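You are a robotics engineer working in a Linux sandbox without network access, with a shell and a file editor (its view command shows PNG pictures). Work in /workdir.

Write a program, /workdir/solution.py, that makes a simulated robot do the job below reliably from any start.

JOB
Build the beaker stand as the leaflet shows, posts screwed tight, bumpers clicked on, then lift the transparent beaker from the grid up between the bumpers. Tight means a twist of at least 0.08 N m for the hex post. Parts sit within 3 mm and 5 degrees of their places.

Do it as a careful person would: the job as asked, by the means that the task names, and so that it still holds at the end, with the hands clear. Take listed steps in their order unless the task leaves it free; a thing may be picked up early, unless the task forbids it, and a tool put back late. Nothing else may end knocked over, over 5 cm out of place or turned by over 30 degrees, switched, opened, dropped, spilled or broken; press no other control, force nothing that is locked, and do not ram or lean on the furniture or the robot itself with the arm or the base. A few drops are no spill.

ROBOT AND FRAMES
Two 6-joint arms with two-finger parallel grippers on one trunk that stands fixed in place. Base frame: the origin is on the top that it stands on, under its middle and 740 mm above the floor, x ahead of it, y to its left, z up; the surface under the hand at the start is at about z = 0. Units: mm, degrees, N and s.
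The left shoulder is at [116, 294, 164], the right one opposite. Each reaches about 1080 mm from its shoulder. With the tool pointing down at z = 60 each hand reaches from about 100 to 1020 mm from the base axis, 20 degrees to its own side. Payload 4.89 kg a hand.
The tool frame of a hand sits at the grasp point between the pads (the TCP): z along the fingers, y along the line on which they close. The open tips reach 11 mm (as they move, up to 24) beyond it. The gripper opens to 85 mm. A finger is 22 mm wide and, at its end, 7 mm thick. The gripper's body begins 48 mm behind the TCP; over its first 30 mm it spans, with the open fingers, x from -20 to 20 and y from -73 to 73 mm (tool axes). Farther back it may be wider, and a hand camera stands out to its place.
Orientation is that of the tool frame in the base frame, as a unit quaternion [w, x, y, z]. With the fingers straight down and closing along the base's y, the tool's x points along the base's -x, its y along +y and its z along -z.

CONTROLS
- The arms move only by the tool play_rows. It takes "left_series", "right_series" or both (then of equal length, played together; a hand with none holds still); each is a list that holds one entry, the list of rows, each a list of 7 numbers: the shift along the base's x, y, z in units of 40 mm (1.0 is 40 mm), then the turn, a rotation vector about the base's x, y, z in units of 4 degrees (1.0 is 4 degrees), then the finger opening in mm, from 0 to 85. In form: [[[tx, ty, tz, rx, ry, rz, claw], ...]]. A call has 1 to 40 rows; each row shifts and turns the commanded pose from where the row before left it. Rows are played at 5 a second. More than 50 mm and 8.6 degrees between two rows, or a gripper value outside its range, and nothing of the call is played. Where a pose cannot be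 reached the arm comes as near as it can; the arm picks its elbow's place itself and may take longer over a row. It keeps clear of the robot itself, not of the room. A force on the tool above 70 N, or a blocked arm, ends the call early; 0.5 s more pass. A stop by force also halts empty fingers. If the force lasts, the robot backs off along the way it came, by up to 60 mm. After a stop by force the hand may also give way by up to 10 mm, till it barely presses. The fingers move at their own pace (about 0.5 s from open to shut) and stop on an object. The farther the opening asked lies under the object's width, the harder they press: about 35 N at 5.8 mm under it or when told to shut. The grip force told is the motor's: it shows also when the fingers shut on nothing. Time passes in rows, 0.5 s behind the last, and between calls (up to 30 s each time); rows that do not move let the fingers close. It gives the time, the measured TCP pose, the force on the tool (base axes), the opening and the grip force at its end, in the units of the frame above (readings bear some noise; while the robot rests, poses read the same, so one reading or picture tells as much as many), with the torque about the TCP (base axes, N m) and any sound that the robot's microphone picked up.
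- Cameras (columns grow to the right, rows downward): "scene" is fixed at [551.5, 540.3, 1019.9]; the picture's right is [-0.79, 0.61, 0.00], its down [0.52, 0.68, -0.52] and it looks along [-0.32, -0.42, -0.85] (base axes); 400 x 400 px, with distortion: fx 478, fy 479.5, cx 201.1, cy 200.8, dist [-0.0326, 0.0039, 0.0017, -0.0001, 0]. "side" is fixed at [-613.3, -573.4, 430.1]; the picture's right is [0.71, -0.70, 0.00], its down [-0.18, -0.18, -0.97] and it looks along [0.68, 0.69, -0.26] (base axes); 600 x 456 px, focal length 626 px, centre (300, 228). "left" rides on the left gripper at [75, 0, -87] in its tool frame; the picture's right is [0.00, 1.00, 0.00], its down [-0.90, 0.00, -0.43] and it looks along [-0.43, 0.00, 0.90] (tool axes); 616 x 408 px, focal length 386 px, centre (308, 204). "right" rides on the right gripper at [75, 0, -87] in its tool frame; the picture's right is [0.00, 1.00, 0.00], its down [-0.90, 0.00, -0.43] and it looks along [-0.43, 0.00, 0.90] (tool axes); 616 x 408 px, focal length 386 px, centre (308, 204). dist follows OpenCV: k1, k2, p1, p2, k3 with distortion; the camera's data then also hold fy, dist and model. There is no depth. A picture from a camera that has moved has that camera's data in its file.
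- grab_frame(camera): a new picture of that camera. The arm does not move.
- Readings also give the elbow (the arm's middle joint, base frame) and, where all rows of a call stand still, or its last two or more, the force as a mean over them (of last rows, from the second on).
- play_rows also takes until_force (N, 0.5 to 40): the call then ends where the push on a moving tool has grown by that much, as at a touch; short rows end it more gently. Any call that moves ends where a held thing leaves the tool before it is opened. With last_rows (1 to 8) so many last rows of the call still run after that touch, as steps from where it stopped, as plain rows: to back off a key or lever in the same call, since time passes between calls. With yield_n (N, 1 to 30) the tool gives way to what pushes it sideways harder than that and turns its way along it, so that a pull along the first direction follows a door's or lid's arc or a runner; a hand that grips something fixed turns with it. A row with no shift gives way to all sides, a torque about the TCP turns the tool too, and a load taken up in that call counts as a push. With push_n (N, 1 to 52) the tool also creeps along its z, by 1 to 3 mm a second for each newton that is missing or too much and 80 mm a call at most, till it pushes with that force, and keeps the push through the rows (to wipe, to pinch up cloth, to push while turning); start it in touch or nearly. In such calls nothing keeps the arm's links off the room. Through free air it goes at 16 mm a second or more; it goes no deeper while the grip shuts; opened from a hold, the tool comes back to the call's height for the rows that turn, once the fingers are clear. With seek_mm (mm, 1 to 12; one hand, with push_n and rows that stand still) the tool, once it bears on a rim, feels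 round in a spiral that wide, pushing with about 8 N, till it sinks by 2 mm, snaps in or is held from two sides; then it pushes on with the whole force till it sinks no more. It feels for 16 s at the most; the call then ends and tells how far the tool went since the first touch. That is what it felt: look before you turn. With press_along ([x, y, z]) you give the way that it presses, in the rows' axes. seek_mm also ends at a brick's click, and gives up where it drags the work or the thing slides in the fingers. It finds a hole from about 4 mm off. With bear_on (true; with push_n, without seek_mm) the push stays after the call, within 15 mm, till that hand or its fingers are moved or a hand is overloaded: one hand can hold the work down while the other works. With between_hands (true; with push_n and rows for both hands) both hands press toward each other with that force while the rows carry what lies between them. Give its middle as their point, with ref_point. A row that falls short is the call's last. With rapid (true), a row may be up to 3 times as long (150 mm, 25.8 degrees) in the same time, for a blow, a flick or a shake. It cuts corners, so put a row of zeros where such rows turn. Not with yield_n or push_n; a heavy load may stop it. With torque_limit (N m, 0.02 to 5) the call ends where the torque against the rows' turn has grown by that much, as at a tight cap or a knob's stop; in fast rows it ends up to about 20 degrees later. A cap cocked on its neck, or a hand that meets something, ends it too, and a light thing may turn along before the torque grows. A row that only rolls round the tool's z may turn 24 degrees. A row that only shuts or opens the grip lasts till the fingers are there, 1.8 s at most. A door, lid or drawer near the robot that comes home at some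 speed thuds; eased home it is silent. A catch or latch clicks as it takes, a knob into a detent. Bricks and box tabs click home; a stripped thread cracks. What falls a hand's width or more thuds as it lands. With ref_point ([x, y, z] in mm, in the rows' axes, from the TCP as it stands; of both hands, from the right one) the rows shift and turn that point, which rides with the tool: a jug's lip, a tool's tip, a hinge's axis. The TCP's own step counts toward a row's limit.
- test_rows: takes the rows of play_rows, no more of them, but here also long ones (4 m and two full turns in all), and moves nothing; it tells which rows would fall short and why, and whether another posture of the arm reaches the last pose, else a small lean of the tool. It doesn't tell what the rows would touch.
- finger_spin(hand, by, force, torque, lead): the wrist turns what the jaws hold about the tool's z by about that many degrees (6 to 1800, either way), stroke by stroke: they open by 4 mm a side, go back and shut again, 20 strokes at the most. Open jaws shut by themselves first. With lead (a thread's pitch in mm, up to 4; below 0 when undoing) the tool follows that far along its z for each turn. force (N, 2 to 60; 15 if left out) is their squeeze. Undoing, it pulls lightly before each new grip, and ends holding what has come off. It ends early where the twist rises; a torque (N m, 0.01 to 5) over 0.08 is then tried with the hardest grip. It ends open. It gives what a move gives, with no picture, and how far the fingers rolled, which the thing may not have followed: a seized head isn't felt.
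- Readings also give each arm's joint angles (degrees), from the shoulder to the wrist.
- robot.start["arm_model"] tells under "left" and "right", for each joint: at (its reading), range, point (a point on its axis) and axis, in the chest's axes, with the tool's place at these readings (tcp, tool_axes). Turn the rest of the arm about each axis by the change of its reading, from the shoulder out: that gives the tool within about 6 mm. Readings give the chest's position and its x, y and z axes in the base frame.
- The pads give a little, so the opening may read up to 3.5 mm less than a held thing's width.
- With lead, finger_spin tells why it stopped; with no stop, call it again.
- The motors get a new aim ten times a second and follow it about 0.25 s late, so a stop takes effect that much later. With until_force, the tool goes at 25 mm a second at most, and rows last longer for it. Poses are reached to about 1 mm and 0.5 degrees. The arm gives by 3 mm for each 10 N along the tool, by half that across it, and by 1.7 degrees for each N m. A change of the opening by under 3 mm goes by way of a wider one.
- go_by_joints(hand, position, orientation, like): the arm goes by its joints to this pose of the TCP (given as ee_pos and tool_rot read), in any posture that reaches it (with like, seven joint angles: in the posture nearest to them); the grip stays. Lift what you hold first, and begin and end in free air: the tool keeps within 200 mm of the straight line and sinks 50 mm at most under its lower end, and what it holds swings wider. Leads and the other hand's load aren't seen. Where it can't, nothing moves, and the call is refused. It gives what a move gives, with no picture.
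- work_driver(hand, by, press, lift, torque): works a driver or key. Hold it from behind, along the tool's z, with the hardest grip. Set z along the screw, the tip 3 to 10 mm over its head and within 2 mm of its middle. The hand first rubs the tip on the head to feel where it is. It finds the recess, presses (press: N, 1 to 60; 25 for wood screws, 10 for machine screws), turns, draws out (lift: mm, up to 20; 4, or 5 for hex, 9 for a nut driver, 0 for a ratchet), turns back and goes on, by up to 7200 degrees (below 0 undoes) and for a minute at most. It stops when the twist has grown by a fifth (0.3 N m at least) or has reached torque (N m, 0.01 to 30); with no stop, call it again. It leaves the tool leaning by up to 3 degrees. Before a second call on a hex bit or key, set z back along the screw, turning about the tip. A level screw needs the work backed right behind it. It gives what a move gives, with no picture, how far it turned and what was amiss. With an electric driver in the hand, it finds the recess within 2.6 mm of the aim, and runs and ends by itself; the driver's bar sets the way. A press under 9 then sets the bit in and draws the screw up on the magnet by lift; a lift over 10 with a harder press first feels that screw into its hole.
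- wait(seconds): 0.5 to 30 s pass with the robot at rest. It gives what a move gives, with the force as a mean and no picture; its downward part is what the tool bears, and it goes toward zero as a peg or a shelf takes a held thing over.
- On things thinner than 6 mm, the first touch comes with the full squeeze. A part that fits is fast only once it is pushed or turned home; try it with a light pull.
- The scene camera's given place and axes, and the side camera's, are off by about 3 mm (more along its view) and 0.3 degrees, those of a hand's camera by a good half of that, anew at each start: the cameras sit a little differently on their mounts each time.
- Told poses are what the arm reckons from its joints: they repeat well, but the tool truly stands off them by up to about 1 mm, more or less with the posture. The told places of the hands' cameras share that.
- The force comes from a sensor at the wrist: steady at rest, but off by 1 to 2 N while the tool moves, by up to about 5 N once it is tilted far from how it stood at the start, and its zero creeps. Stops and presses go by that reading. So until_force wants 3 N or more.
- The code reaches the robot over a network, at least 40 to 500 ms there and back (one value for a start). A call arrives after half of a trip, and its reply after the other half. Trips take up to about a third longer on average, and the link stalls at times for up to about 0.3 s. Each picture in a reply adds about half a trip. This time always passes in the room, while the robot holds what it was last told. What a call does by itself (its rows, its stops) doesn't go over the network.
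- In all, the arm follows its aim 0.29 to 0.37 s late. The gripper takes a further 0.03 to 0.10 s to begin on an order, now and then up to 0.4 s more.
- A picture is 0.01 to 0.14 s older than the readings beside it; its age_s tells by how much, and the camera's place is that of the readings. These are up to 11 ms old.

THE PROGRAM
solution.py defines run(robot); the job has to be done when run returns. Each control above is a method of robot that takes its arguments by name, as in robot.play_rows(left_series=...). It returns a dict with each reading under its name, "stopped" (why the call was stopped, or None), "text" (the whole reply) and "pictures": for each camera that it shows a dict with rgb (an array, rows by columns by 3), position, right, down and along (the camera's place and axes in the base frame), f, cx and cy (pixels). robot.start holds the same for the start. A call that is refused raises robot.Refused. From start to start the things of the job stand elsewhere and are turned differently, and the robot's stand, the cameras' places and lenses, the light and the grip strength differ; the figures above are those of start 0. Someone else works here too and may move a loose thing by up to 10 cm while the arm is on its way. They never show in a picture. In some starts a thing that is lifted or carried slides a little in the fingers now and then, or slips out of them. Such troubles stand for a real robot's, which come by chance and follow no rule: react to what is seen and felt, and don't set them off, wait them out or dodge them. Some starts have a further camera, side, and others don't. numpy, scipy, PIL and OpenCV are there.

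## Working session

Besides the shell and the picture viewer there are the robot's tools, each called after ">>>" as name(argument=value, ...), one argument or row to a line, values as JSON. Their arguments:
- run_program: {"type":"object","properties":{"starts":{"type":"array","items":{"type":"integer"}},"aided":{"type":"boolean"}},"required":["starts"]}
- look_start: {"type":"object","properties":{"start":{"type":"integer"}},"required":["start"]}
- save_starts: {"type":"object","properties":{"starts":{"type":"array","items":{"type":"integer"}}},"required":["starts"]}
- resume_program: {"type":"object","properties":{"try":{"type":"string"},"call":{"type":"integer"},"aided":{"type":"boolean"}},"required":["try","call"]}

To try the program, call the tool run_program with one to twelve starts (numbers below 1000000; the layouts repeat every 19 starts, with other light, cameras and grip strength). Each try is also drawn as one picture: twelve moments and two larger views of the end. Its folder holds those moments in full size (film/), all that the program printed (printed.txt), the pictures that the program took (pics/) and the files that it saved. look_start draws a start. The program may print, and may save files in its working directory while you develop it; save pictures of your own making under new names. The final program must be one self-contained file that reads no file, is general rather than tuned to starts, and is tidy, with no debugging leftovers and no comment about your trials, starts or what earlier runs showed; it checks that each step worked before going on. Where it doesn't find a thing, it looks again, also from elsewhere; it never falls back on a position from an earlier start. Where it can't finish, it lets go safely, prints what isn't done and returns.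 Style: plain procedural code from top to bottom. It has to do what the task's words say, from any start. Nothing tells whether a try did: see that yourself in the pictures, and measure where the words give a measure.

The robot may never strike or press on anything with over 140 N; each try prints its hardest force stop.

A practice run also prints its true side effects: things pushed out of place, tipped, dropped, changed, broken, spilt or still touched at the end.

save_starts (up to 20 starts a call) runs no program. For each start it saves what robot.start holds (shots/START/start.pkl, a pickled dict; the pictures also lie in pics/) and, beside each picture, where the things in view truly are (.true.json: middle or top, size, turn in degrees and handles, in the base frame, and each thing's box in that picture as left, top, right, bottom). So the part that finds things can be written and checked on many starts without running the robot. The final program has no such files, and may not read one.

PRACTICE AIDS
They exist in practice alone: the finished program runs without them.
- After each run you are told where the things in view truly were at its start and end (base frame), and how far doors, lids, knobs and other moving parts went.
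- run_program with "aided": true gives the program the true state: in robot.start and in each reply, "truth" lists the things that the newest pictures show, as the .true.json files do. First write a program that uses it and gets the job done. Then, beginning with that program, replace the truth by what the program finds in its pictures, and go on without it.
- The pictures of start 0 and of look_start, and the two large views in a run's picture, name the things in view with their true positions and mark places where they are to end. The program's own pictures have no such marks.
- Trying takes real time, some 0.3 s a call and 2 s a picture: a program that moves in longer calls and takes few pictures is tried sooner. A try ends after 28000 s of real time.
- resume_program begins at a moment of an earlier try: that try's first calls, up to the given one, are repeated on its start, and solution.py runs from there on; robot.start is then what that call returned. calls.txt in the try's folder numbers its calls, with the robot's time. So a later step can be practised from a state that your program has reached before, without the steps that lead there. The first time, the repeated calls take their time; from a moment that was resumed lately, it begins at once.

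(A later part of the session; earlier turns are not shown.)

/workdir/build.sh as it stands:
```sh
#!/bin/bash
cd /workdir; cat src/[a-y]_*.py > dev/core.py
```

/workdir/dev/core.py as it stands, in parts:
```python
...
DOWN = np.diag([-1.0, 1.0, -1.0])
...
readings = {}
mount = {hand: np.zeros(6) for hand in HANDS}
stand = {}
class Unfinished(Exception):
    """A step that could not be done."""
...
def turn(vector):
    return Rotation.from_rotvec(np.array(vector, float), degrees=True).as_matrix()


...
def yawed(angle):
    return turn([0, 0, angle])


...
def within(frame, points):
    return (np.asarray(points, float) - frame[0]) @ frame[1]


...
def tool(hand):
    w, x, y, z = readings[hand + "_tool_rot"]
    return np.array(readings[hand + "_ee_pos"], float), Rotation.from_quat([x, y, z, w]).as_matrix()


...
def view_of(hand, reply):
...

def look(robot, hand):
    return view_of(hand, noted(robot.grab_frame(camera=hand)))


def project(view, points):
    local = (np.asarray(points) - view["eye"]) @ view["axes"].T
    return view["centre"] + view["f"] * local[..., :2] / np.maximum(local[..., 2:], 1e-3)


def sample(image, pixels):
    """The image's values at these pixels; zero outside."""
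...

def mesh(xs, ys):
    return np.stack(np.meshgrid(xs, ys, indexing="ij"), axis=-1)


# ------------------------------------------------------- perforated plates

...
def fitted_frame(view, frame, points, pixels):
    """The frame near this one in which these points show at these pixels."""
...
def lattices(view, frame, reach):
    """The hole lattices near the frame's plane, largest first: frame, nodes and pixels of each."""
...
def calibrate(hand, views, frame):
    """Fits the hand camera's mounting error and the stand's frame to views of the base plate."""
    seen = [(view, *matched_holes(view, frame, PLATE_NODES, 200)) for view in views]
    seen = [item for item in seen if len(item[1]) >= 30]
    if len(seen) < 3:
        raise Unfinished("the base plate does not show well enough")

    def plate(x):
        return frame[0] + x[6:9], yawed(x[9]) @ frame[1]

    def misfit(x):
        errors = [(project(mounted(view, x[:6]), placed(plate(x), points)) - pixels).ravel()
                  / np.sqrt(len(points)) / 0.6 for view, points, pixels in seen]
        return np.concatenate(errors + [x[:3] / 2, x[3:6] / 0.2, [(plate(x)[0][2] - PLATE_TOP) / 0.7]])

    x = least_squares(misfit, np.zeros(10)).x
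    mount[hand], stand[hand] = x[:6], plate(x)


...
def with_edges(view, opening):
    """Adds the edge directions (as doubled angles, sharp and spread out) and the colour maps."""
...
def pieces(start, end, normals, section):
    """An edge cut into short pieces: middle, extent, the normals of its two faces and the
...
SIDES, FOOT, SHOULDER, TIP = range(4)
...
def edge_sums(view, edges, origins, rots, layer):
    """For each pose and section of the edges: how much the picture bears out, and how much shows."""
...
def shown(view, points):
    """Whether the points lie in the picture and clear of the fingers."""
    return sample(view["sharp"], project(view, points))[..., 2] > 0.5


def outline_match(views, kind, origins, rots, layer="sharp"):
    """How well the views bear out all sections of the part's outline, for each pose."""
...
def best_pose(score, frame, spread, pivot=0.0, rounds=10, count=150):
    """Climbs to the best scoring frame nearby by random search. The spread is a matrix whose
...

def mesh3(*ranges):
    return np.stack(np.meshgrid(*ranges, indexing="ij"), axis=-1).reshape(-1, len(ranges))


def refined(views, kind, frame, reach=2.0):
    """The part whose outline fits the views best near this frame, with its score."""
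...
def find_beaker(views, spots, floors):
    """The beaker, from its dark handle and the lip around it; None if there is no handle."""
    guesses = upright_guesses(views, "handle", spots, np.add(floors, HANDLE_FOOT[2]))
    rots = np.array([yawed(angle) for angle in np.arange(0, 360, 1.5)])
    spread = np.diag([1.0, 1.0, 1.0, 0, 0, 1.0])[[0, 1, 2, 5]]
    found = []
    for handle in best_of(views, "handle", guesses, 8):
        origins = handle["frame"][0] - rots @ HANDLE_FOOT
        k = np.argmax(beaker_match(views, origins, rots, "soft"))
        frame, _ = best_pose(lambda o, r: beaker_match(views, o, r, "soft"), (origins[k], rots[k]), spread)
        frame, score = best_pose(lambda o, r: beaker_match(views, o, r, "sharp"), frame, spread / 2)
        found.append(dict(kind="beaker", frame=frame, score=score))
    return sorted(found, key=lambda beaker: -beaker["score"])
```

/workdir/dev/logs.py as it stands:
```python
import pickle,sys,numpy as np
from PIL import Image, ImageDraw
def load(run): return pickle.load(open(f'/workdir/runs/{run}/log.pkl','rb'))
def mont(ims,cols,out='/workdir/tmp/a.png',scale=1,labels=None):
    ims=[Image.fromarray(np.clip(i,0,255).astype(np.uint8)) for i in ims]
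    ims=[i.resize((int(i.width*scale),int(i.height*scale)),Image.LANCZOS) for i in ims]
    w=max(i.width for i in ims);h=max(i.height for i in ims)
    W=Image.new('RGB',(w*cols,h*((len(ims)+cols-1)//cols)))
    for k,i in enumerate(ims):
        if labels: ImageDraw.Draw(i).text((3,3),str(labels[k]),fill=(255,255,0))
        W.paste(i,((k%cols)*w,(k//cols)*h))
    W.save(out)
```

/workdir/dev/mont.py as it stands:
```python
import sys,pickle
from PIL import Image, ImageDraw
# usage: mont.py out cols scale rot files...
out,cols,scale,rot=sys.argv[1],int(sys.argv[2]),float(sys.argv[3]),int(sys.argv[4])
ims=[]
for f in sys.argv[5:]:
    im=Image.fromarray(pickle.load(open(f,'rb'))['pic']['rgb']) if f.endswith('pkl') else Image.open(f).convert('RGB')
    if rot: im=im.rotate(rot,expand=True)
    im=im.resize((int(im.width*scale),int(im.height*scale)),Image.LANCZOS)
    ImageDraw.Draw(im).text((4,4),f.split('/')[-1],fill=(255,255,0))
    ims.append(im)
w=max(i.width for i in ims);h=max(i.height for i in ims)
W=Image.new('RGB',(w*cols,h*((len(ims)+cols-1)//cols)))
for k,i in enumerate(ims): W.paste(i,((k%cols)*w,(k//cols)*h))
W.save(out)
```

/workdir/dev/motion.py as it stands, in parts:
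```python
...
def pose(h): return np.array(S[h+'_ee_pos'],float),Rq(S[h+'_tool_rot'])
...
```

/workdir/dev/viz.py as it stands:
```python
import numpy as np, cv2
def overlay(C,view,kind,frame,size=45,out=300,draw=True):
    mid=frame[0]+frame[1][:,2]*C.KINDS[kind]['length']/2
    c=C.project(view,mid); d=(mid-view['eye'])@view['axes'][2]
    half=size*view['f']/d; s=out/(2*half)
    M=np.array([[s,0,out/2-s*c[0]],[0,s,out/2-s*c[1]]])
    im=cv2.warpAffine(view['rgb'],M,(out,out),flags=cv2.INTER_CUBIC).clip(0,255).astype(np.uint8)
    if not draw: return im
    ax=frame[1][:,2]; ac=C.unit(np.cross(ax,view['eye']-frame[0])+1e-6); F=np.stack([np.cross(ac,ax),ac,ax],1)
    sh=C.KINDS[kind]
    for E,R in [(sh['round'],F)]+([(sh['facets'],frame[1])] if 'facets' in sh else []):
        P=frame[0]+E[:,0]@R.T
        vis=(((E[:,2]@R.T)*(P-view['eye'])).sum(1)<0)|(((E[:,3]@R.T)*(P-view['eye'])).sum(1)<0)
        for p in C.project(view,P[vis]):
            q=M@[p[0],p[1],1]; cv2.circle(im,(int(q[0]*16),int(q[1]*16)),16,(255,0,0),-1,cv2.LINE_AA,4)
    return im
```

>>> resume_program(
  try="012_start11",
  call=209,
  aided=true,
)

```text
start 11: the program ran to its end; ended at 1681 s after 36 calls; force stops 0; side effects: none; picture: runs/013_start11/film.png
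truly, at the start (base frame, mm): brass spacer middle [494.0, -13.0, 35.0], turned -84.0 degrees; brass spacer middle [539.0, 68.0, 35.0], turned -77.0 degrees; brass spacer middle [106.0, 201.0, 35.0], turned 1.0 degrees; brass spacer middle [479.0, 50.0, 35.0], turned -131.0 degrees; plain deck middle [404.0, 338.0, 25.0], turned -64.0 degrees; pinned deck middle [435.0, -371.0, 20.0], turned -107.0 degrees; small transparent beaker middle [353.0, -173.0, 72.0], turned 35.0 degrees; hex post middle [286.0, 145.0, 44.0], turned -90.0 degrees; hex post middle [341.0, 145.0, 44.0], turned -90.0 degrees; hex post middle [396.0, 145.0, 44.0], turned -90.0 degrees; hex post middle [451.0, 145.0, 44.0], turned -90.0 degrees; guide bumper middle [190.0, 26.0, 11.0], turned -79.0 degrees; guide bumper middle [238.0, 26.0, 11.0], turned -115.0 degrees; guide bumper middle [211.0, -84.0, 11.0], turned 94.0 degrees; guide bumper middle [254.0, -187.0, 11.0], turned -81.0 degrees; leaflet middle [674.0, -71.0, 133.0], turned -92.0 degrees
truly, at the end (base frame, mm): brass spacer middle [419.0, -51.0, 110.0], turned -90.0 degrees; brass spacer middle [317.0, -51.0, 110.0], turned -99.0 degrees; brass spacer middle [317.0, 51.0, 110.0], turned -101.0 degrees; brass spacer middle [418.0, 51.0, 110.0], turned -128.0 degrees; plain deck middle [368.0, 0.0, 82.0], turned -91.0 degrees; pinned deck middle [368.0, 1.0, 145.0], turned -90.0 degrees; small transparent beaker middle [357.0, -11.0, 180.0], turned 43.0 degrees; hex post middle [419.0, -51.0, 51.0], turned -90.0 degrees; hex post middle [419.0, 51.0, 51.0], turned -90.0 degrees; hex post middle [317.0, -51.0, 51.0], turned -91.0 degrees; hex post middle [317.0, 51.0, 51.0], turned -90.0 degrees; guide bumper middle [411.0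, 1.0, 151.0], turned 10.0 degrees; guide bumper middle [368.0, 43.0, 151.0], turned 66.0 degrees; guide bumper middle [368.0, -42.0, 151.0], turned -175.0 degrees; guide bumper middle [326.0, 1.0, 151.0], turned -80.0 degrees; leaflet middle [674.0, -71.0, 133.0], turned -92.0 degrees
0.0 ['heard: snap', "stopped in row 20 (right hand): the force on the tool changed by as much as was asked; the commanded pose now lies on the row's line, as far along as "]
['stopped', 'text', 'clock', 'chest position', 'chest axes', 'heard', 'stopped in row 20 (right hand)', 'truth', 'pictures']
push6 t 1600.1 p [368.4  41.8 184.9] r [-0.1  0.1 90. ] F [0.5, -0.8, 6.3] T [0.01, 0.16, -0.02] o 0.0 []
push10 t 1602.0 p [368.4  41.8 184.8] r [-0.1  0.1 90. ] F [-0.3, -1.4, 8.7] T [0.01, 0.14, -0.01] o 0.0 []
push15 t 1603.9 p [368.5  41.9 184.8] r [-0.1  0.1 90. ] F [-1.5, -2.7, 15.4] T [0.02, 0.15, -0.01] o 0.0 []
down t 1609.2 p [366.5 -42.3 185. ] r [-0.2  0.2 90. ] F [0.8, 0.0, 2.0] T [0.02, 0.1, -0.02] o 0.0 ["stopped in row 9 (right hand): the force on the tool changed by as much as was asked; the commanded pose now lies on the row's line, as far along as t"]
['stopped', 'text', 'clock', 'chest position', 'chest axes', 'stopped in row 9 (right hand)', 'truth', 'pictures']
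push6 t 1611.0 p [366.6 -42.2 184.9] r [-0.1  0.1 90. ] F [-0.2, -0.6, 6.2] T [0.0, 0.09, -0.01] o 0.0 []
push10 t 1612.8 p [366.6 -42.2 184.9] r [-0.1  0.1 90. ] F [-1.0, -1.6, 8.9] T [0.06, 0.09, -0.01] o 0.0 []
push15 t 1614.6 p [366.8 -42.1 184.8] r [-0.1  0.1 90. ] F [-1.7, -2.1, 13.9] T [-0.02, 0.15, -0.01] o 0.0 []
0.2980949593836663 [ 365.63 -162.27   31.04] 35.976805572379654
at t 1640.1 p [ 313.2 -200.1  100.3] r [   0.2    0.1 -143.9] F [0.6, 0.0, 1.1] T [0.04, 0.08, 0.01] o 36.8 []
shut t 1642.2 p [ 313.1 -200.1  100.4] r [   0.1    0.3 -143.9] F [0.6, -0.1, 0.9] T [0.09, 0.16, 0.03] o 20.0 []
lift t 1646.5 p [ 312.7 -200.5  270.9] r [   0.     0.3 -143.9] F [1.2, 0.1, -1.1] T [-0.03, 0.21, -0.01] o 20.0 []
[([352.0, -173.0, 242.0], 34.0, 0)]
over t 1651.3 p [321.7 -45.5 238.8] r [   0.     0.3 -135. ] F [1.3, 0.2, -0.3] T [-0.06, 0.24, -0.01] o 20.0 []
[321.31 -45.56 208.76]
down t 1659.3 p [321.8 -44.6 209.1] r [   0.     0.3 -135.1] F [0.9, 0.1, -0.5] T [-0.05, 0.18, -0.01] o 20.0 ["stopped in row 33 (right hand): the force on the tool changed by as much as was asked; the commanded pose now lies on the row's line, as far along as "]
open t 1661.6 p [321.8 -44.6 208.8] r [   0.2    0.2 -135. ] F [0.8, -0.5, 0.6] T [0.08, 0.12, -0.01] o 32.8 []
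0.31434622934514506 [367.62   1.26 139.53] 44.5928884272106
[([411.0, 1.0, 151.0], 10.0, 0), ([368.0, 43.0, 151.0], 66.0, 0), ([368.0, -42.0, 151.0], -175.0, 0), ([326.0, 1.0, 151.0], -80.0, 0)] [([357.0, -11.0, 180.0], 43.0, 0)]
```

```bash
cd /workdir && head -3 runs/013_start11/printed.txt | cut -c1-200; python3 dev/mont.py tmp/a.png 3 0.8 0 runs/013_start11/{v0,v70,k0,k1,k3,k4,w0,w70,w-70}.pkl
```

```text
down t 1598.3 p [368.3  41.7 184.9] r [-0.2  0.2 90. ] F [0.8, -0.2, 2.2] T [0.05, 0.1, -0.01] o 0.0 ['heard: snap', "stopped in row 20 (right hand): the force on the tool changed by as much as was as
['stopped', 'text', 'clock', 'chest position', 'chest axes', 'heard', 'stopped in row 20 (right hand)', 'truth', 'pictures']
push6 t 1600.1 p [368.4  41.8 184.9] r [-0.1  0.1 90. ] F [0.5, -0.8, 6.3] T [0.01, 0.16, -0.02] o 0.0 []
```

View /workdir/tmp/a.png

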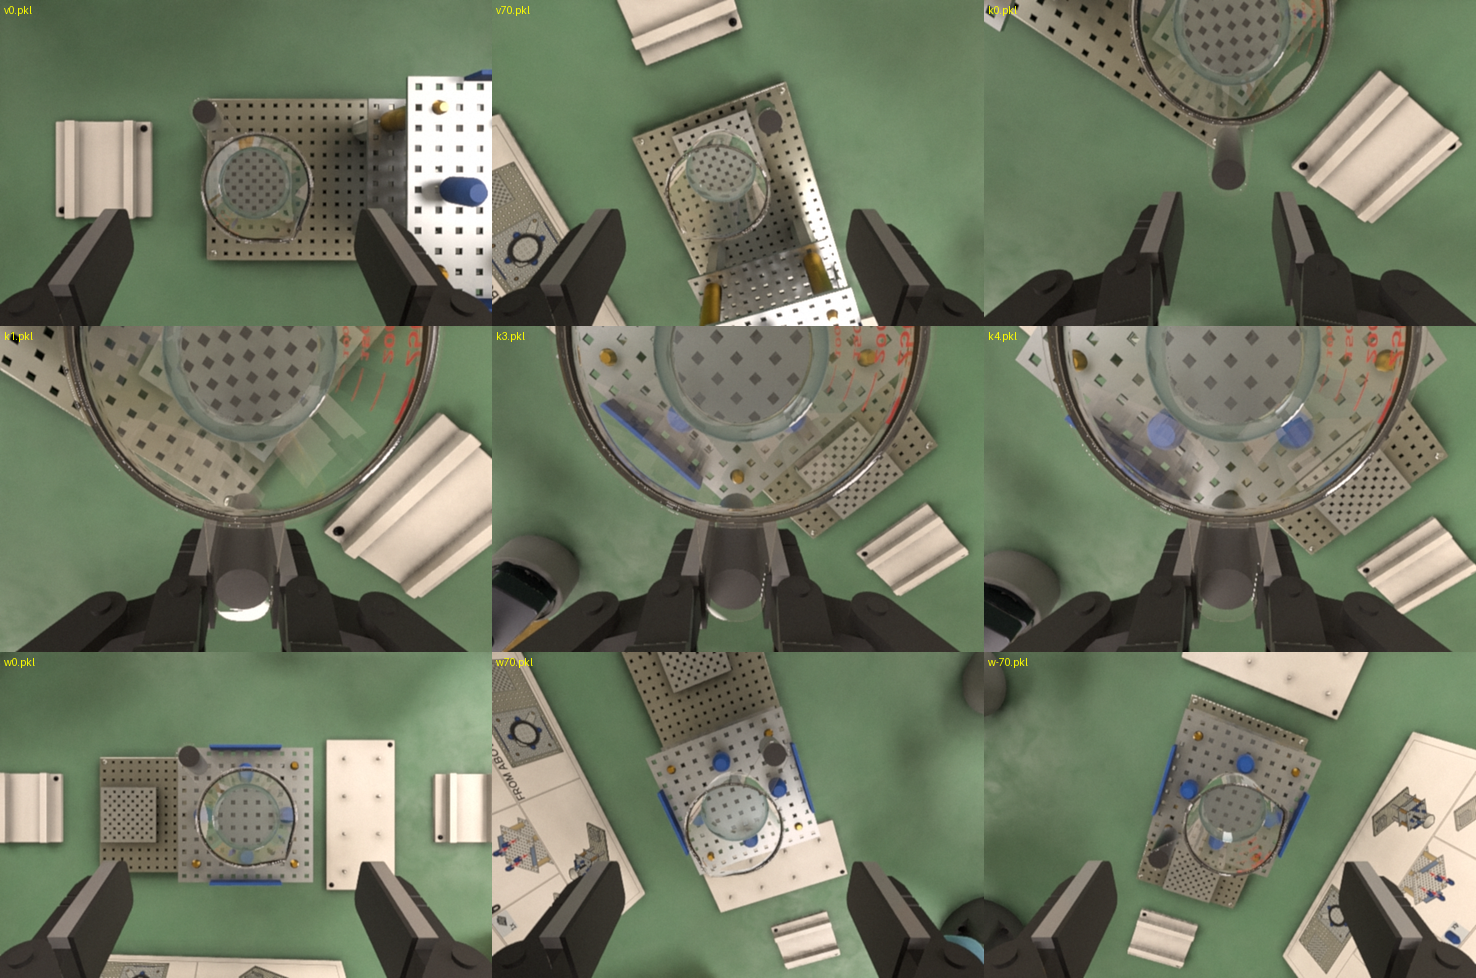

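```bash
cd /workdir
cat > dev/inhand.py <<'E'
import sys; sys.path.insert(0,'/workdir/dev')
import core as C,pickle,time
from core import *
from logs import mont
from viz import overlay
np.set_printoptions(precision=1,suppress=True)
mount['right']=np.array([ 0.55,  0.64,  4.72,  0.  , -0.02,  0.02]);mount['left']=np.array([ 0.32, -0.18,  3.92, -0.03, -0.04, -0.  ])
ims=[]
for f,h,kind,z in [('005_start11/b0','left','hex post',54),('005_start11/c0','left','hex post',54),('005_start11/d0','left','hex post',54),('011_start11/s1','left','spacer',54),('011_start11/s2','left','spacer',54),('011_start11/s3','left','spacer',54),('012_start11/b1','right','bumper',28),('012_start11/b2','right','bumper',28),('012_start11/b3','right','bumper',28)]:
    d=pickle.load(open('/workdir/runs/'+f+'.pkl','rb')); readings.update(d['S'])
    v=with_edges(view_of(h,{'pictures':{h:d['pic']}}),readings[h+'_opening']); T=tool(h)
    out=[]
    for dx,dz,dt in [(0,0,0),(3,0,0),(0,5,0),(0,0,8),(-3,-3,-8)]:
        R=T[1]@turn([0,dt,0]); fr=(T[0]+T[1]@[dx,0,dz]+R@[0,0,z],R@DOWN@yawed(90))
        spread=np.array([[*T[1][:,0]*2,0,0,0],[*T[1][:,2]*3,0,0,0],[0,0,0,*T[1][:,1]*5],[*T[1][:,1]*0.3,0,0,0]])
        fr,_=best_pose(lambda o,r:outline_match([v],kind,o,r,'soft'),fr,spread,z,8,200)
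        fr,s=best_pose(lambda o,r:outline_match([v],kind,o,r),fr,spread/3,z)
        ax=fr[1][:,2]@T[1]
        out.append('%s %.1f s%.2f'%(within(T,fr[0]),np.degrees(np.arctan2(ax[0],-ax[2])),s))
    print(f,' | '.join(out))
    ims.append(overlay(C,v,kind,fr,45,400))
mont(ims,5)
E
python3 dev/inhand.py
```

```text
005_start11/b0 [-3.3 -0.7 56.3] 2.2 s0.31 | [-3.3 -0.7 56.3] 2.2 s0.31 | [-3.3 -0.7 56.3] 2.2 s0.31 | [-3.4 -0.7 56.3] 2.1 s0.31 | [-3.2 -0.7 56.2] 2.1 s0.31
005_start11/c0 [ 2.8  0.1 61.9] -6.7 s0.24 | [ 2.8  0.1 62. ] -6.7 s0.24 | [ 2.8  0.1 61.9] -6.8 s0.24 | [ 2.8  0.1 61.9] -6.7 s0.24 | [-3.4 -0.1 46.4] 5.5 s0.20
005_start11/d0 [ 0.8 -0.4 54.1] 0.3 s0.41 | [ 0.8 -0.4 54.2] 0.3 s0.41 | [ 0.8 -0.4 54.1] 0.3 s0.41 | [-0.9  0.  57.8] -0.5 s0.19 | [ 2.5 -0.2 41.8] 3.6 s0.24
011_start11/s1 [ 0.8 -0.4 53.4] 0.5 s0.37 | [ 0.8 -0.4 53.5] 0.5 s0.37 | [ 0.7 -0.4 53.5] 0.5 s0.37 | [ 0.8 -0.5 53.5] 0.5 s0.37 | [ 0.8 -0.4 53.4] 0.5 s0.37
011_start11/s2 [ 0.1 -0.  54.6] 0.1 s0.33 | [ 0.1 -0.  54.5] 0.2 s0.33 | [ 0.1 -0.  54.6] 0.2 s0.33 | [ 0.1 -0.  54.5] 0.2 s0.33 | [ 0.1 -0.  54.5] 0.2 s0.33
011_start11/s3 [-0.8 -0.5 57.5] -0.8 s0.38 | [-0.8 -0.5 57.5] -0.8 s0.37 | [-0.9 -0.5 57.7] -0.9 s0.38 | [-0.9 -0.5 57.7] -0.9 s0.38 | [-0.8 -0.5 57.5] -0.8 s0.38
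012_start11/b1 [ 0.2 -0.7 29.3] -2.7 s0.42 | [ 0.2 -0.7 29.3] -2.8 s0.42 | [ 0.3 -0.7 29.3] -2.9 s0.42 | [ 0.3 -0.7 29.3] -2.8 s0.42 | [ 0.3 -0.7 29.2] -2.8 s0.42
012_start11/b2 [-5.2  0.5 39.5] -6.7 s0.28 | [-1.   1.  39.4] 10.0 s0.26 | [-0.4  1.1 39.6] -0.2 s0.27 | [-3.5  0.7 36.2] -4.2 s0.26 | [-7.4  2.5 29.5] 9.1 s0.24
012_start11/b3 [ 1.7  0.1 27.5] -2.8 s0.32 | [ 1.7 -0.  27.5] -2.9 s0.32 | [-7.6  0.6 46.7] 8.6 s0.28 | [-2.3  0.9 35.5] -6.4 s0.26 | [-3.9  0.2 35.6] 16.9 s0.21
```

View /workdir/tmp/a.png

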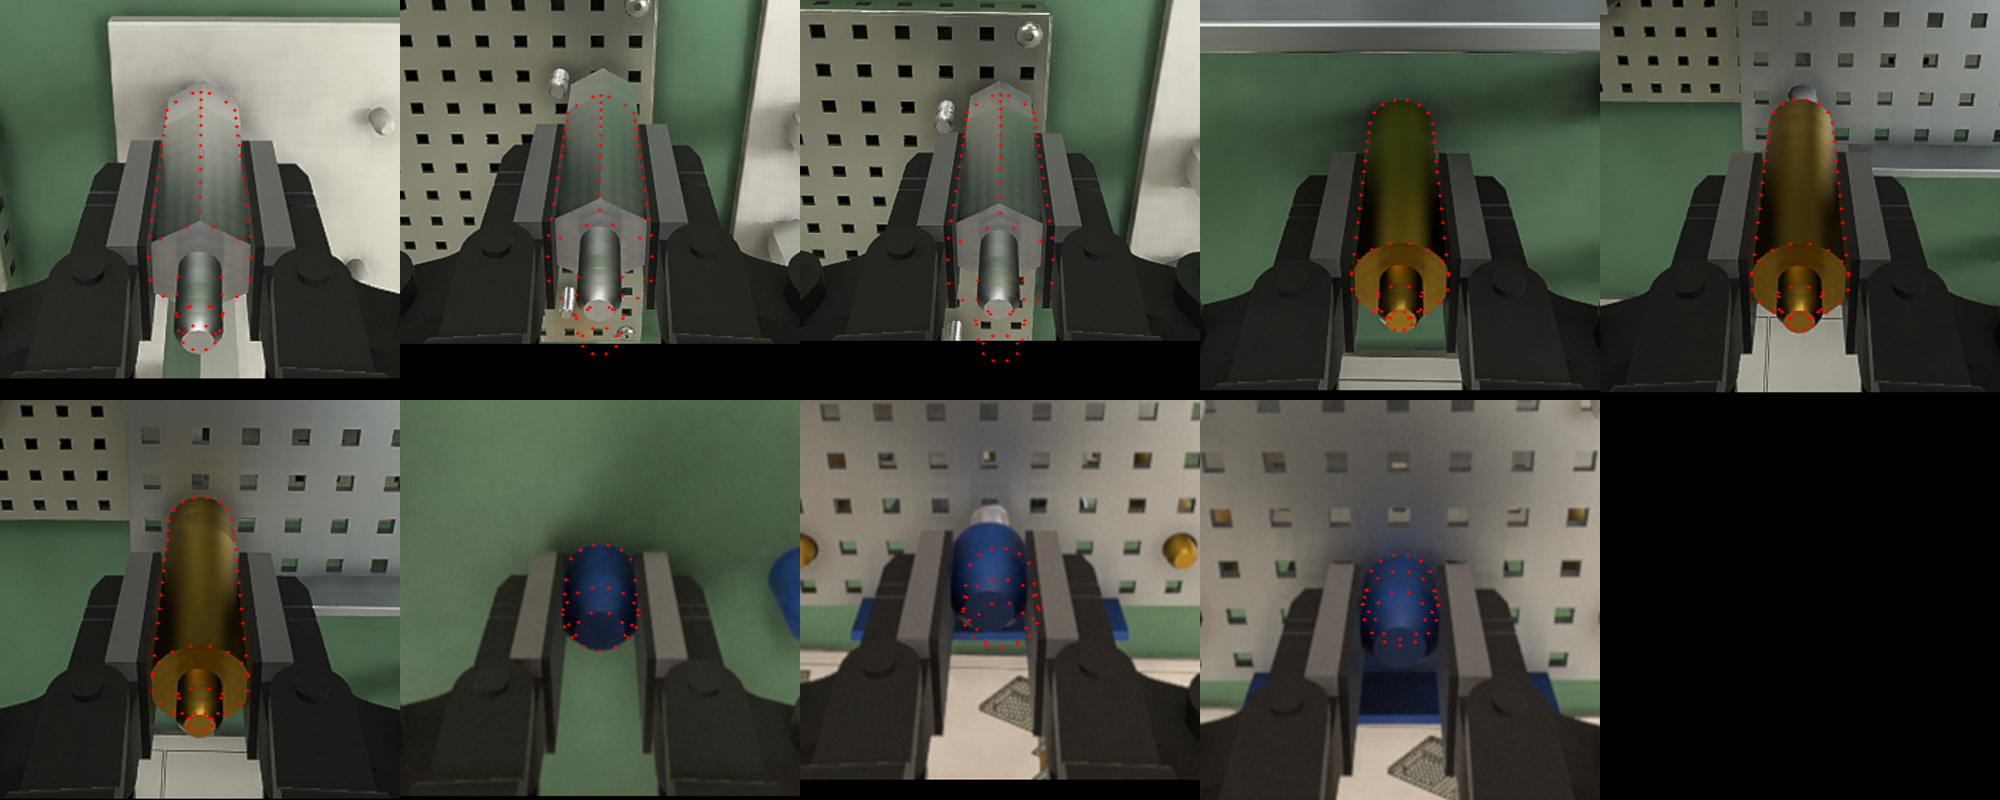

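```bash
cd /workdir && cat > src/a_base.py <<'E'
"""Builds the beaker stand of the leaflet and lifts the beaker onto it.

Lengths are in mm and angles in degrees. A frame or pose is a pair (origin, rotation matrix).
A part is a dict with its kind, its frame and the score of the sighting. The frame of a post,
spacer, bumper or beaker sits under the middle of its foot; that of a deck on its top face.
"""
import cv2
import numpy as np
from scipy.optimize import least_squares
from scipy.spatial import cKDTree
from scipy.spatial.transform import Rotation

HANDS = ("left", "right")
OTHER = {"left": "right", "right": "left"}
SIDE = {"left": 1, "right": -1}
UP = np.array([0.0, 0.0, 1.0])
DOWN = np.diag([-1.0, 1.0, -1.0])
CAMERA_AT = np.array([75.0, 0.0, -87.0])
CAMERA_LEAN = 25.5
OPEN = 85.0

PITCH = 12.7
PLATE_TOP = 12.7
PLATE_NODES = np.array([(i, j) for i in range(-6, 7) for j in range(-15, 7)])
DECK_NODES = np.array([(i, j) for i in range(-5, 6) for j in range(-5, 6)
                       if (abs(i), abs(j)) != (4, 4)])
CORNERS = 4 * PITCH * np.array([(1, -1), (1, 1), (-1, -1), (-1, 1)])
PINS = 41.9 * np.array([(1, 0), (0, 1), (0, -1), (-1, 0)])
MIDDLE = np.zeros((1, 2))

# The leaflet's steps in their order: where the parts go on the stand and how high above the base
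# plate, the turns they may have there, and the height of the stud, pin or rim they pass on the way.
STEPS = {
    "hex post": dict(places=CORNERS, height=0.0, turns=range(30, 390, 60), peg=12.0),
    "plain deck": dict(places=MIDDLE, height=63.0, turns=(0, 180), peg=16.0),
    "spacer": dict(places=CORNERS, height=63.0, turns=range(0, 360, 15), peg=13.0),
    "pinned deck": dict(places=MIDDLE, height=126.0, turns=(0, 180), peg=9.0),
    "bumper": dict(places=PINS, height=127.8, turns=range(0, 360, 15), peg=11.5),
    "beaker": dict(places=MIDDLE, height=126.0, turns=(45,), peg=23.0),
}
SMALL = ("hex post", "spacer", "bumper")
DECKS = ("plain deck", "pinned deck")

readings = {}                                       # the robot's latest readings
mount = {hand: np.zeros(6) for hand in HANDS}       # each hand camera's mounting error
stand = {}                                          # the stand's frame, as each hand reckons it
table = {}                                          # its bare spots and the fixed things on it
loose, fitted = [], []                              # the parts lying about and those built in
held = {}                                           # the part in each hand, in the tool's frame


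class Trouble(Exception):
    """A step that did not work out."""


# ---------------------------------------------------------------- geometry

def unit(v):
    v = np.asarray(v, float)
    return v / np.maximum(np.linalg.norm(v, axis=-1, keepdims=True), 1e-9)


def turn(vector):
    return Rotation.from_rotvec(np.array(vector, float), degrees=True).as_matrix()


def turn_vector(matrix):
    return Rotation.from_matrix(matrix).as_rotvec(degrees=True)


def yawed(angle):
    return turn([0, 0, angle])


def heading(v):
    return np.degrees(np.arctan2(v[1], v[0]))


def wrapped(angle, period=360):
    return (angle + period / 2) % period - period / 2


def tilt(axis):
    return np.degrees(np.arccos(np.clip(axis[2], -1, 1)))


def swing(axis):
    """The rotation vector that takes the vertical to this axis."""
    return unit(np.cross(UP, axis)) * tilt(axis)


def lean_and_yaw(rot):
    lean = swing(-rot[:, 2])
    return lean, heading((turn(-lean) @ rot @ DOWN)[:, 0])


def at_height(point, z):
    return np.array([point[0], point[1], z], float)


def apart(first, second):
    """The level distance between two points."""
    return np.hypot(first[0] - second[0], first[1] - second[1])


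def lifted(xy, z=0.0):
    xy = np.asarray(xy, float)
    return np.concatenate([xy, np.full(xy.shape[:-1] + (1,), z)], axis=-1)


def mesh(*ranges):
    return np.stack(np.meshgrid(*ranges, indexing="ij"), axis=-1)


def grid(*ranges):
    return mesh(*ranges).reshape(-1, len(ranges))


def placed(frame, points):
    """Points given in a frame, in the base frame."""
    return frame[0] + np.asarray(points, float) @ frame[1].T


def within(frame, points):
    return (np.asarray(points, float) - frame[0]) @ frame[1]


def joined(outer, inner):
    """A frame that is given in the outer frame, in the base frame."""
    return placed(outer, inner[0]), outer[1] @ inner[1]


def inverse(frame):
    return -frame[0] @ frame[1], frame[1].T


def raised(pose, by):
    return pose[0] + by * UP, pose[1]


def backed(pose, by):
    return pose[0] - by * pose[1][:, 2], pose[1]
E
cat > src/b_motion.py <<'E'


# ------------------------------------------------------------------ motion

def noted(reply):
    readings.update(reply)
    return reply


def tool(hand):
    w, x, y, z = readings[hand + "_tool_rot"]
    return np.array(readings[hand + "_ee_pos"], float), Rotation.from_quat([x, y, z, w]).as_matrix()


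def arm_normal(hand, position, rot):
    """The level direction to the left of the plane in which the arm bends at this pose."""
    wrist = position - 242 * rot[:, 2] - readings["arm_model"][hand]["point"][0]
    offset = np.degrees(np.arcsin(min(1, 127 / np.hypot(wrist[0], wrist[1]))))
    return yawed(heading(wrist) + SIDE[hand] * offset)[:, 1]


def wrist_roll(hand, position, rot):
    """About what the last joint reads at this pose."""
    across = arm_normal(hand, position, rot) @ rot
    return SIDE[hand] * np.degrees(np.arctan2(-across[0], across[1]))


def poses_between(hand, start, end, step, degrees):
    """Poses along a straight line, turning the way that the wrist's range allows."""
    (lean0, yaw0), (lean1, yaw1) = lean_and_yaw(start[1]), lean_and_yaw(end[1])
    shift = end[0] - start[0]
    roll = SIDE[hand] * (wrist_roll(hand, *end) - wrist_roll(hand, *start))
    spin = roll + wrapped(yaw1 - yaw0 - roll)
    angle = np.hypot(spin, np.linalg.norm(lean1 - lean0))
    count = max(1, int(np.ceil(max(np.linalg.norm(shift) / step, angle / degrees))))
    return [(start[0] + shift * s, turn(lean0 + (lean1 - lean0) * s) @ yawed(yaw0 + spin * s) @ DOWN)
            for s in np.linspace(0, 1, count + 1)]


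def still(opening, count=1):
    return [[0.0] * 6 + [float(opening)]] * count


def rows_through(hand, poses, opening, step, degrees):
    """The rows that take the tool through these poses, with a halt at each."""
    rows = []
    for start, end in zip([tool(hand)] + poses, poses):
        way = poses_between(hand, start, end, step, degrees)
        rows += [[*((b[0] - a[0]) / 40).tolist(), *(turn_vector(b[1] @ a[1].T) / 4).tolist(), float(opening)]
                 for a, b in zip(way, way[1:])] + still(opening)
    return rows


def play(robot, hand, rows, **options):
    """Plays the rows and makes sure that the hand has not lost what it holds."""
    for first in range(0, len(rows), 40):
        reply = noted(robot.play_rows(**{hand + "_series": [rows[first:first + 40]]}, **options))
        if hand in held and reply[hand + "_opening"] < 0.6 * held[hand]["width"]:
            raise Trouble(f"the {held[hand]['kind']} slipped out of the fingers")
        if reply["stopped"]:
            break
    return reply


def move(robot, hand, poses, opening, step=40.0, degrees=8.0, **options):
    reply = play(robot, hand, rows_through(hand, poses, opening, step, degrees), **options)
    if np.linalg.norm(tool(hand)[0] - poses[-1][0]) > 4:
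        raise Trouble(f"the {hand} hand stopped short: {reply['stopped'] or 'out of reach'}")
    return reply


def in_reach(robot, hand, poses):
    rows = rows_through(hand, poses, readings[hand + "_opening"] if hand in held else 40, 200, 40)
    return "every row is in reach" in robot.test_rows(**{hand + "_series": [rows]})["text"]


def camera_pose(target, distance, yaw, lean=0.0):
    """The tool pose whose camera looks at the target, leaning forward by that much."""
    rot = yawed(yaw) @ turn([0, CAMERA_LEAN - lean, 0]) @ DOWN
    along = rot @ turn([0, -CAMERA_LEAN, 0]) @ UP
    return np.asarray(target, float) - distance * along - rot @ CAMERA_AT, rot
E
python3 - <<'E'
import re
p='/workdir/src/c_view.py'; s=open(p).read()
s=s.replace('''def mesh(xs, ys):
    return np.stack(np.meshgrid(xs, ys, indexing="ij"), axis=-1)


''','')
s=s.replace('''def look(robot, hand):
    return view_of(hand, noted(robot.grab_frame(camera=hand)))
''','''def look(robot, hand):
    return with_edges(view_of(hand, noted(robot.grab_frame(camera=hand))), readings[hand + "_opening"])
''')
s=s.replace('raise Unfinished(','raise Trouble(')
open(p,'w').write(s)
p='/workdir/src/e_parts.py'; s=open(p).read()
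s=s.replace('''def mesh3(*ranges):
    return np.stack(np.meshgrid(*ranges, indexing="ij"), axis=-1).reshape(-1, len(ranges))


''','').replace('mesh3(','grid(')
open(p,'w').write(s)
E
cat > src/f_deck.py <<'E'


# --------------------------------------------------------- finding the decks

DECK_HALF, DECK_THICK, TAB_THICK, TAB_HALF, TAB_HIGH = 69.85, 3.0, 3.0, 35.5, 14.5


def deck_edges():
    """The edges of a deck: its rim and round holes, its square holes, its tabs on the x sides."""
    rim, holes, tabs = [], [], []
    for quarter in range(4):
        rot = yawed(90 * quarter)
        rim += pieces(rot @ [DECK_HALF, -DECK_HALF, 0], rot @ [DECK_HALF, DECK_HALF, 0], [UP, UP], SIDES)
        for angle in range(0, 360, 30):
            out, along = yawed(angle).T[:2]
            rim.append([lifted(CORNERS[quarter]) + 4.6 * out, 2.4 * along, UP, UP, (FOOT, 0, 0)])
        out, along = rot.T[:2]
        for middle in lifted(DECK_NODES * PITCH) + 2.3 * out:
            holes.append([middle, 4 * along, UP, UP, (SHOULDER, 0, 0)])
            holes.append([middle - DECK_THICK * UP, 4 * along, -out, -out, (SHOULDER, 0, 0)])
    for side in (-1, 1):
        for x, face in ((DECK_HALF - TAB_THICK, -1), (DECK_HALF, 1)):
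            normal = (side * face, 0, 0)
            tabs += pieces((side * x, -TAB_HALF, TAB_HIGH), (side * x, TAB_HALF, TAB_HIGH), [UP, normal], SIDES)
            for y in (-TAB_HALF, TAB_HALF):
                tabs += pieces((side * x, y, 0), (side * x, y, TAB_HIGH), [normal, (0, y, 0)], FOOT)
    return np.array(rim), np.array(rim + holes), np.array(tabs)


DECK_RIM, DECK_FACE, DECK_TABS = deck_edges()


def edge_share(views, edges, frame):
    total = sum(edge_sums(view, edges, frame[0][None], frame[1][None], "soft") for view in views)[:, 0, :2]
    return (total[0] / (total[1] + 10)).mean()


def deck_match(views, origins, rots, layer):
    total = np.zeros((2, len(origins), 4))
    for view in views:
        if shown(view, placed((origins[0], rots[0]), lifted(CORNERS))).any():
            total += edge_sums(view, DECK_FACE, origins, rots, layer)
    shares = (total[0] / (total[1] + 10))[:, :3]
    return np.exp(np.log(np.maximum(shares, -0.05) + 0.1).mean(axis=1)) - 0.1


def decks_in(view, near, reach):
    """The frames of the decks near this frame; which sides have the tabs is left open."""
    decks = []
    for frame, nodes, pixels in lattices(view, near, reach):
        if len(nodes) < 25:
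            continue
        middles = grid(*(np.arange(nodes[:, k].max() - 7, nodes[:, k].min() + 8) for k in (0, 1)))
        inside = [(np.abs(nodes - middle) <= 5).all(axis=1) for middle in middles]
        rated = [(edge_share([view], DECK_RIM, (placed(frame, lifted(middle * PITCH)), frame[1]))
                  - 0.02 * (~own).sum(), k) for k, (middle, own) in enumerate(zip(middles, inside))
                 if own.mean() > 0.9]
        if rated and max(rated)[0] > 0.12:
            k = max(rated)[1]
            own = nodes - middles[k]
            square = cKDTree(DECK_NODES).query(own)[0] == 0
            guess = placed(frame, lifted(middles[k] * PITCH)), frame[1]
            decks.append(fitted_frame(view, guess, lifted(own[square] * PITCH), pixels[square]))
    return decks


def with_tabs(views, frame):
    """Which of the two decks it is, and its frame with the x axis toward a tab."""
    frames = [frame, (frame[0], frame[1] @ yawed(90))]
    points = grid((-68.5, 68.5), (-25, -10, 10, 25), (8, 14))
    navy = [sum(sample(view["colours"]["navy"], project(view, placed(each, points))).sum(axis=0)
                for view in views) for each in frames]
    navy = [blue / (seen + 1) for blue, seen in navy]
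    if max(navy) > 0.3:
        return dict(kind="pinned deck", frame=frames[np.argmax(navy)])
    return dict(kind="plain deck", frame=max(frames, key=lambda each: edge_share(views, DECK_TABS, each)))


def find_decks(views, middle, reach, heights):
    frames = [frame for view in views for z in heights for frame in
              decks_in(view, (at_height(view["eye"] if reach > 330 else middle, z), np.eye(3)), min(reach, 330))]
    frames.sort(key=lambda frame: -deck_match(views, frame[0][None], frame[1][None], "soft")[0])
    decks = []
    for frame in frames:
        if all(np.linalg.norm(frame[0] - deck["frame"][0]) > 45 for deck in decks):
            frame, score = best_pose(lambda o, r: deck_match(views, o, r, "sharp"), frame, np.eye(6) * 0.4, 0, 8, 80)
            decks.append(dict(with_tabs(views, frame), score=score))
    return decks
E
python3 - <<'E'
p='/workdir/src/g_beaker.py'; s=open(p).read()
s=s.replace('"""The beaker, from its dark handle and the lip around it; None if there is no handle."""','"""The likeliest beaker, from its dark handle and the lip beside it, as a list of one or none."""')
s=s.replace('return sorted(found, key=lambda beaker: -beaker["score"])','return sorted(found, key=lambda beaker: -beaker["score"])[:1]')
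open(p,'w').write(s)
E
./build.sh; cat > dev/evaldeck.py <<'E'
import sys; sys.path.insert(0,'/workdir/dev')
import core as C,pickle,time
from core import *
from logs import *
np.set_printoptions(precision=1,suppress=True)
for run in sys.argv[1:]:
    D=load(run); mount.update(D['mount']); stand.update(D['stand'])
    vs=[with_edges(view_of(h,r),85) for tag,h,r in D['log'] if tag=='survey']
    T={t['name']:t for tag,h,r in D['log'] for t in r['truth']}
    t0=time.process_time(); s=''
    for d in find_decks(vs,stand['left'][0],600,[18]):
        t=T[d['kind']]
        s+=' %s%.2f(%s,%.0f)'%(d['kind'][:2],d['score'],placed(d['frame'],[0,0,6])-t['centre'],wrapped(heading(d['frame'][1][:,0])-t['yaw']-90,180))
    print(run,'%.0fs'%(time.process_time()-t0),s)
E
python3 dev/evaldeck.py 007_start{0,1,6,9,13,15,18}
```

```text
007_start0 3s  pi0.42([0.1 0.6 0.8],1) pl0.36([ 0.6 -0.5  0.4],0) pl0.04([  18.2 -284.3   -7.6],82)
007_start1 3s  pi0.43([ 0.2  0.3 -0.5],1) pl0.43([ 0.1  0.  -0. ],1) pl0.04([ 152.7 -304.5   -4.9],-31)
007_start6 3s  pl0.45([-0.3 -0.8  0.2],0) pi0.46([-0.8 -0.5  0.5],-0) pl0.10([ 111.9 -274.5    1. ],-28)
007_start9 3s  pi0.47([0.2 0.8 0.6],-0) pl0.45([ 0.1  0.3 -0.7],1)
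007_start13 3s  pl0.44([-0.3  0.   0.6],0) pi0.45([-0.5  0.1 -0.2],-0) pl0.17([  73.1 -304.5   -2.2],-20) pl0.03([ 127.3 -382.8  -20.1],-20)
007_start15 3s  pi0.47([ 0.3 -0.3  0.9],-0) pl0.42([0.2 0.6 0.1],-0)
007_start18 4s  pl0.50([-0.4  0.1 -0.1],-0) pi0.42([-0.6  0.3  1.2],-0) pl0.06([ -54.7 -309.5  -10.2],14) pl0.02([-102.9 -394.4  -28.3],15) pl0.02([  -1.3 -426.9  -24.4],13)
```

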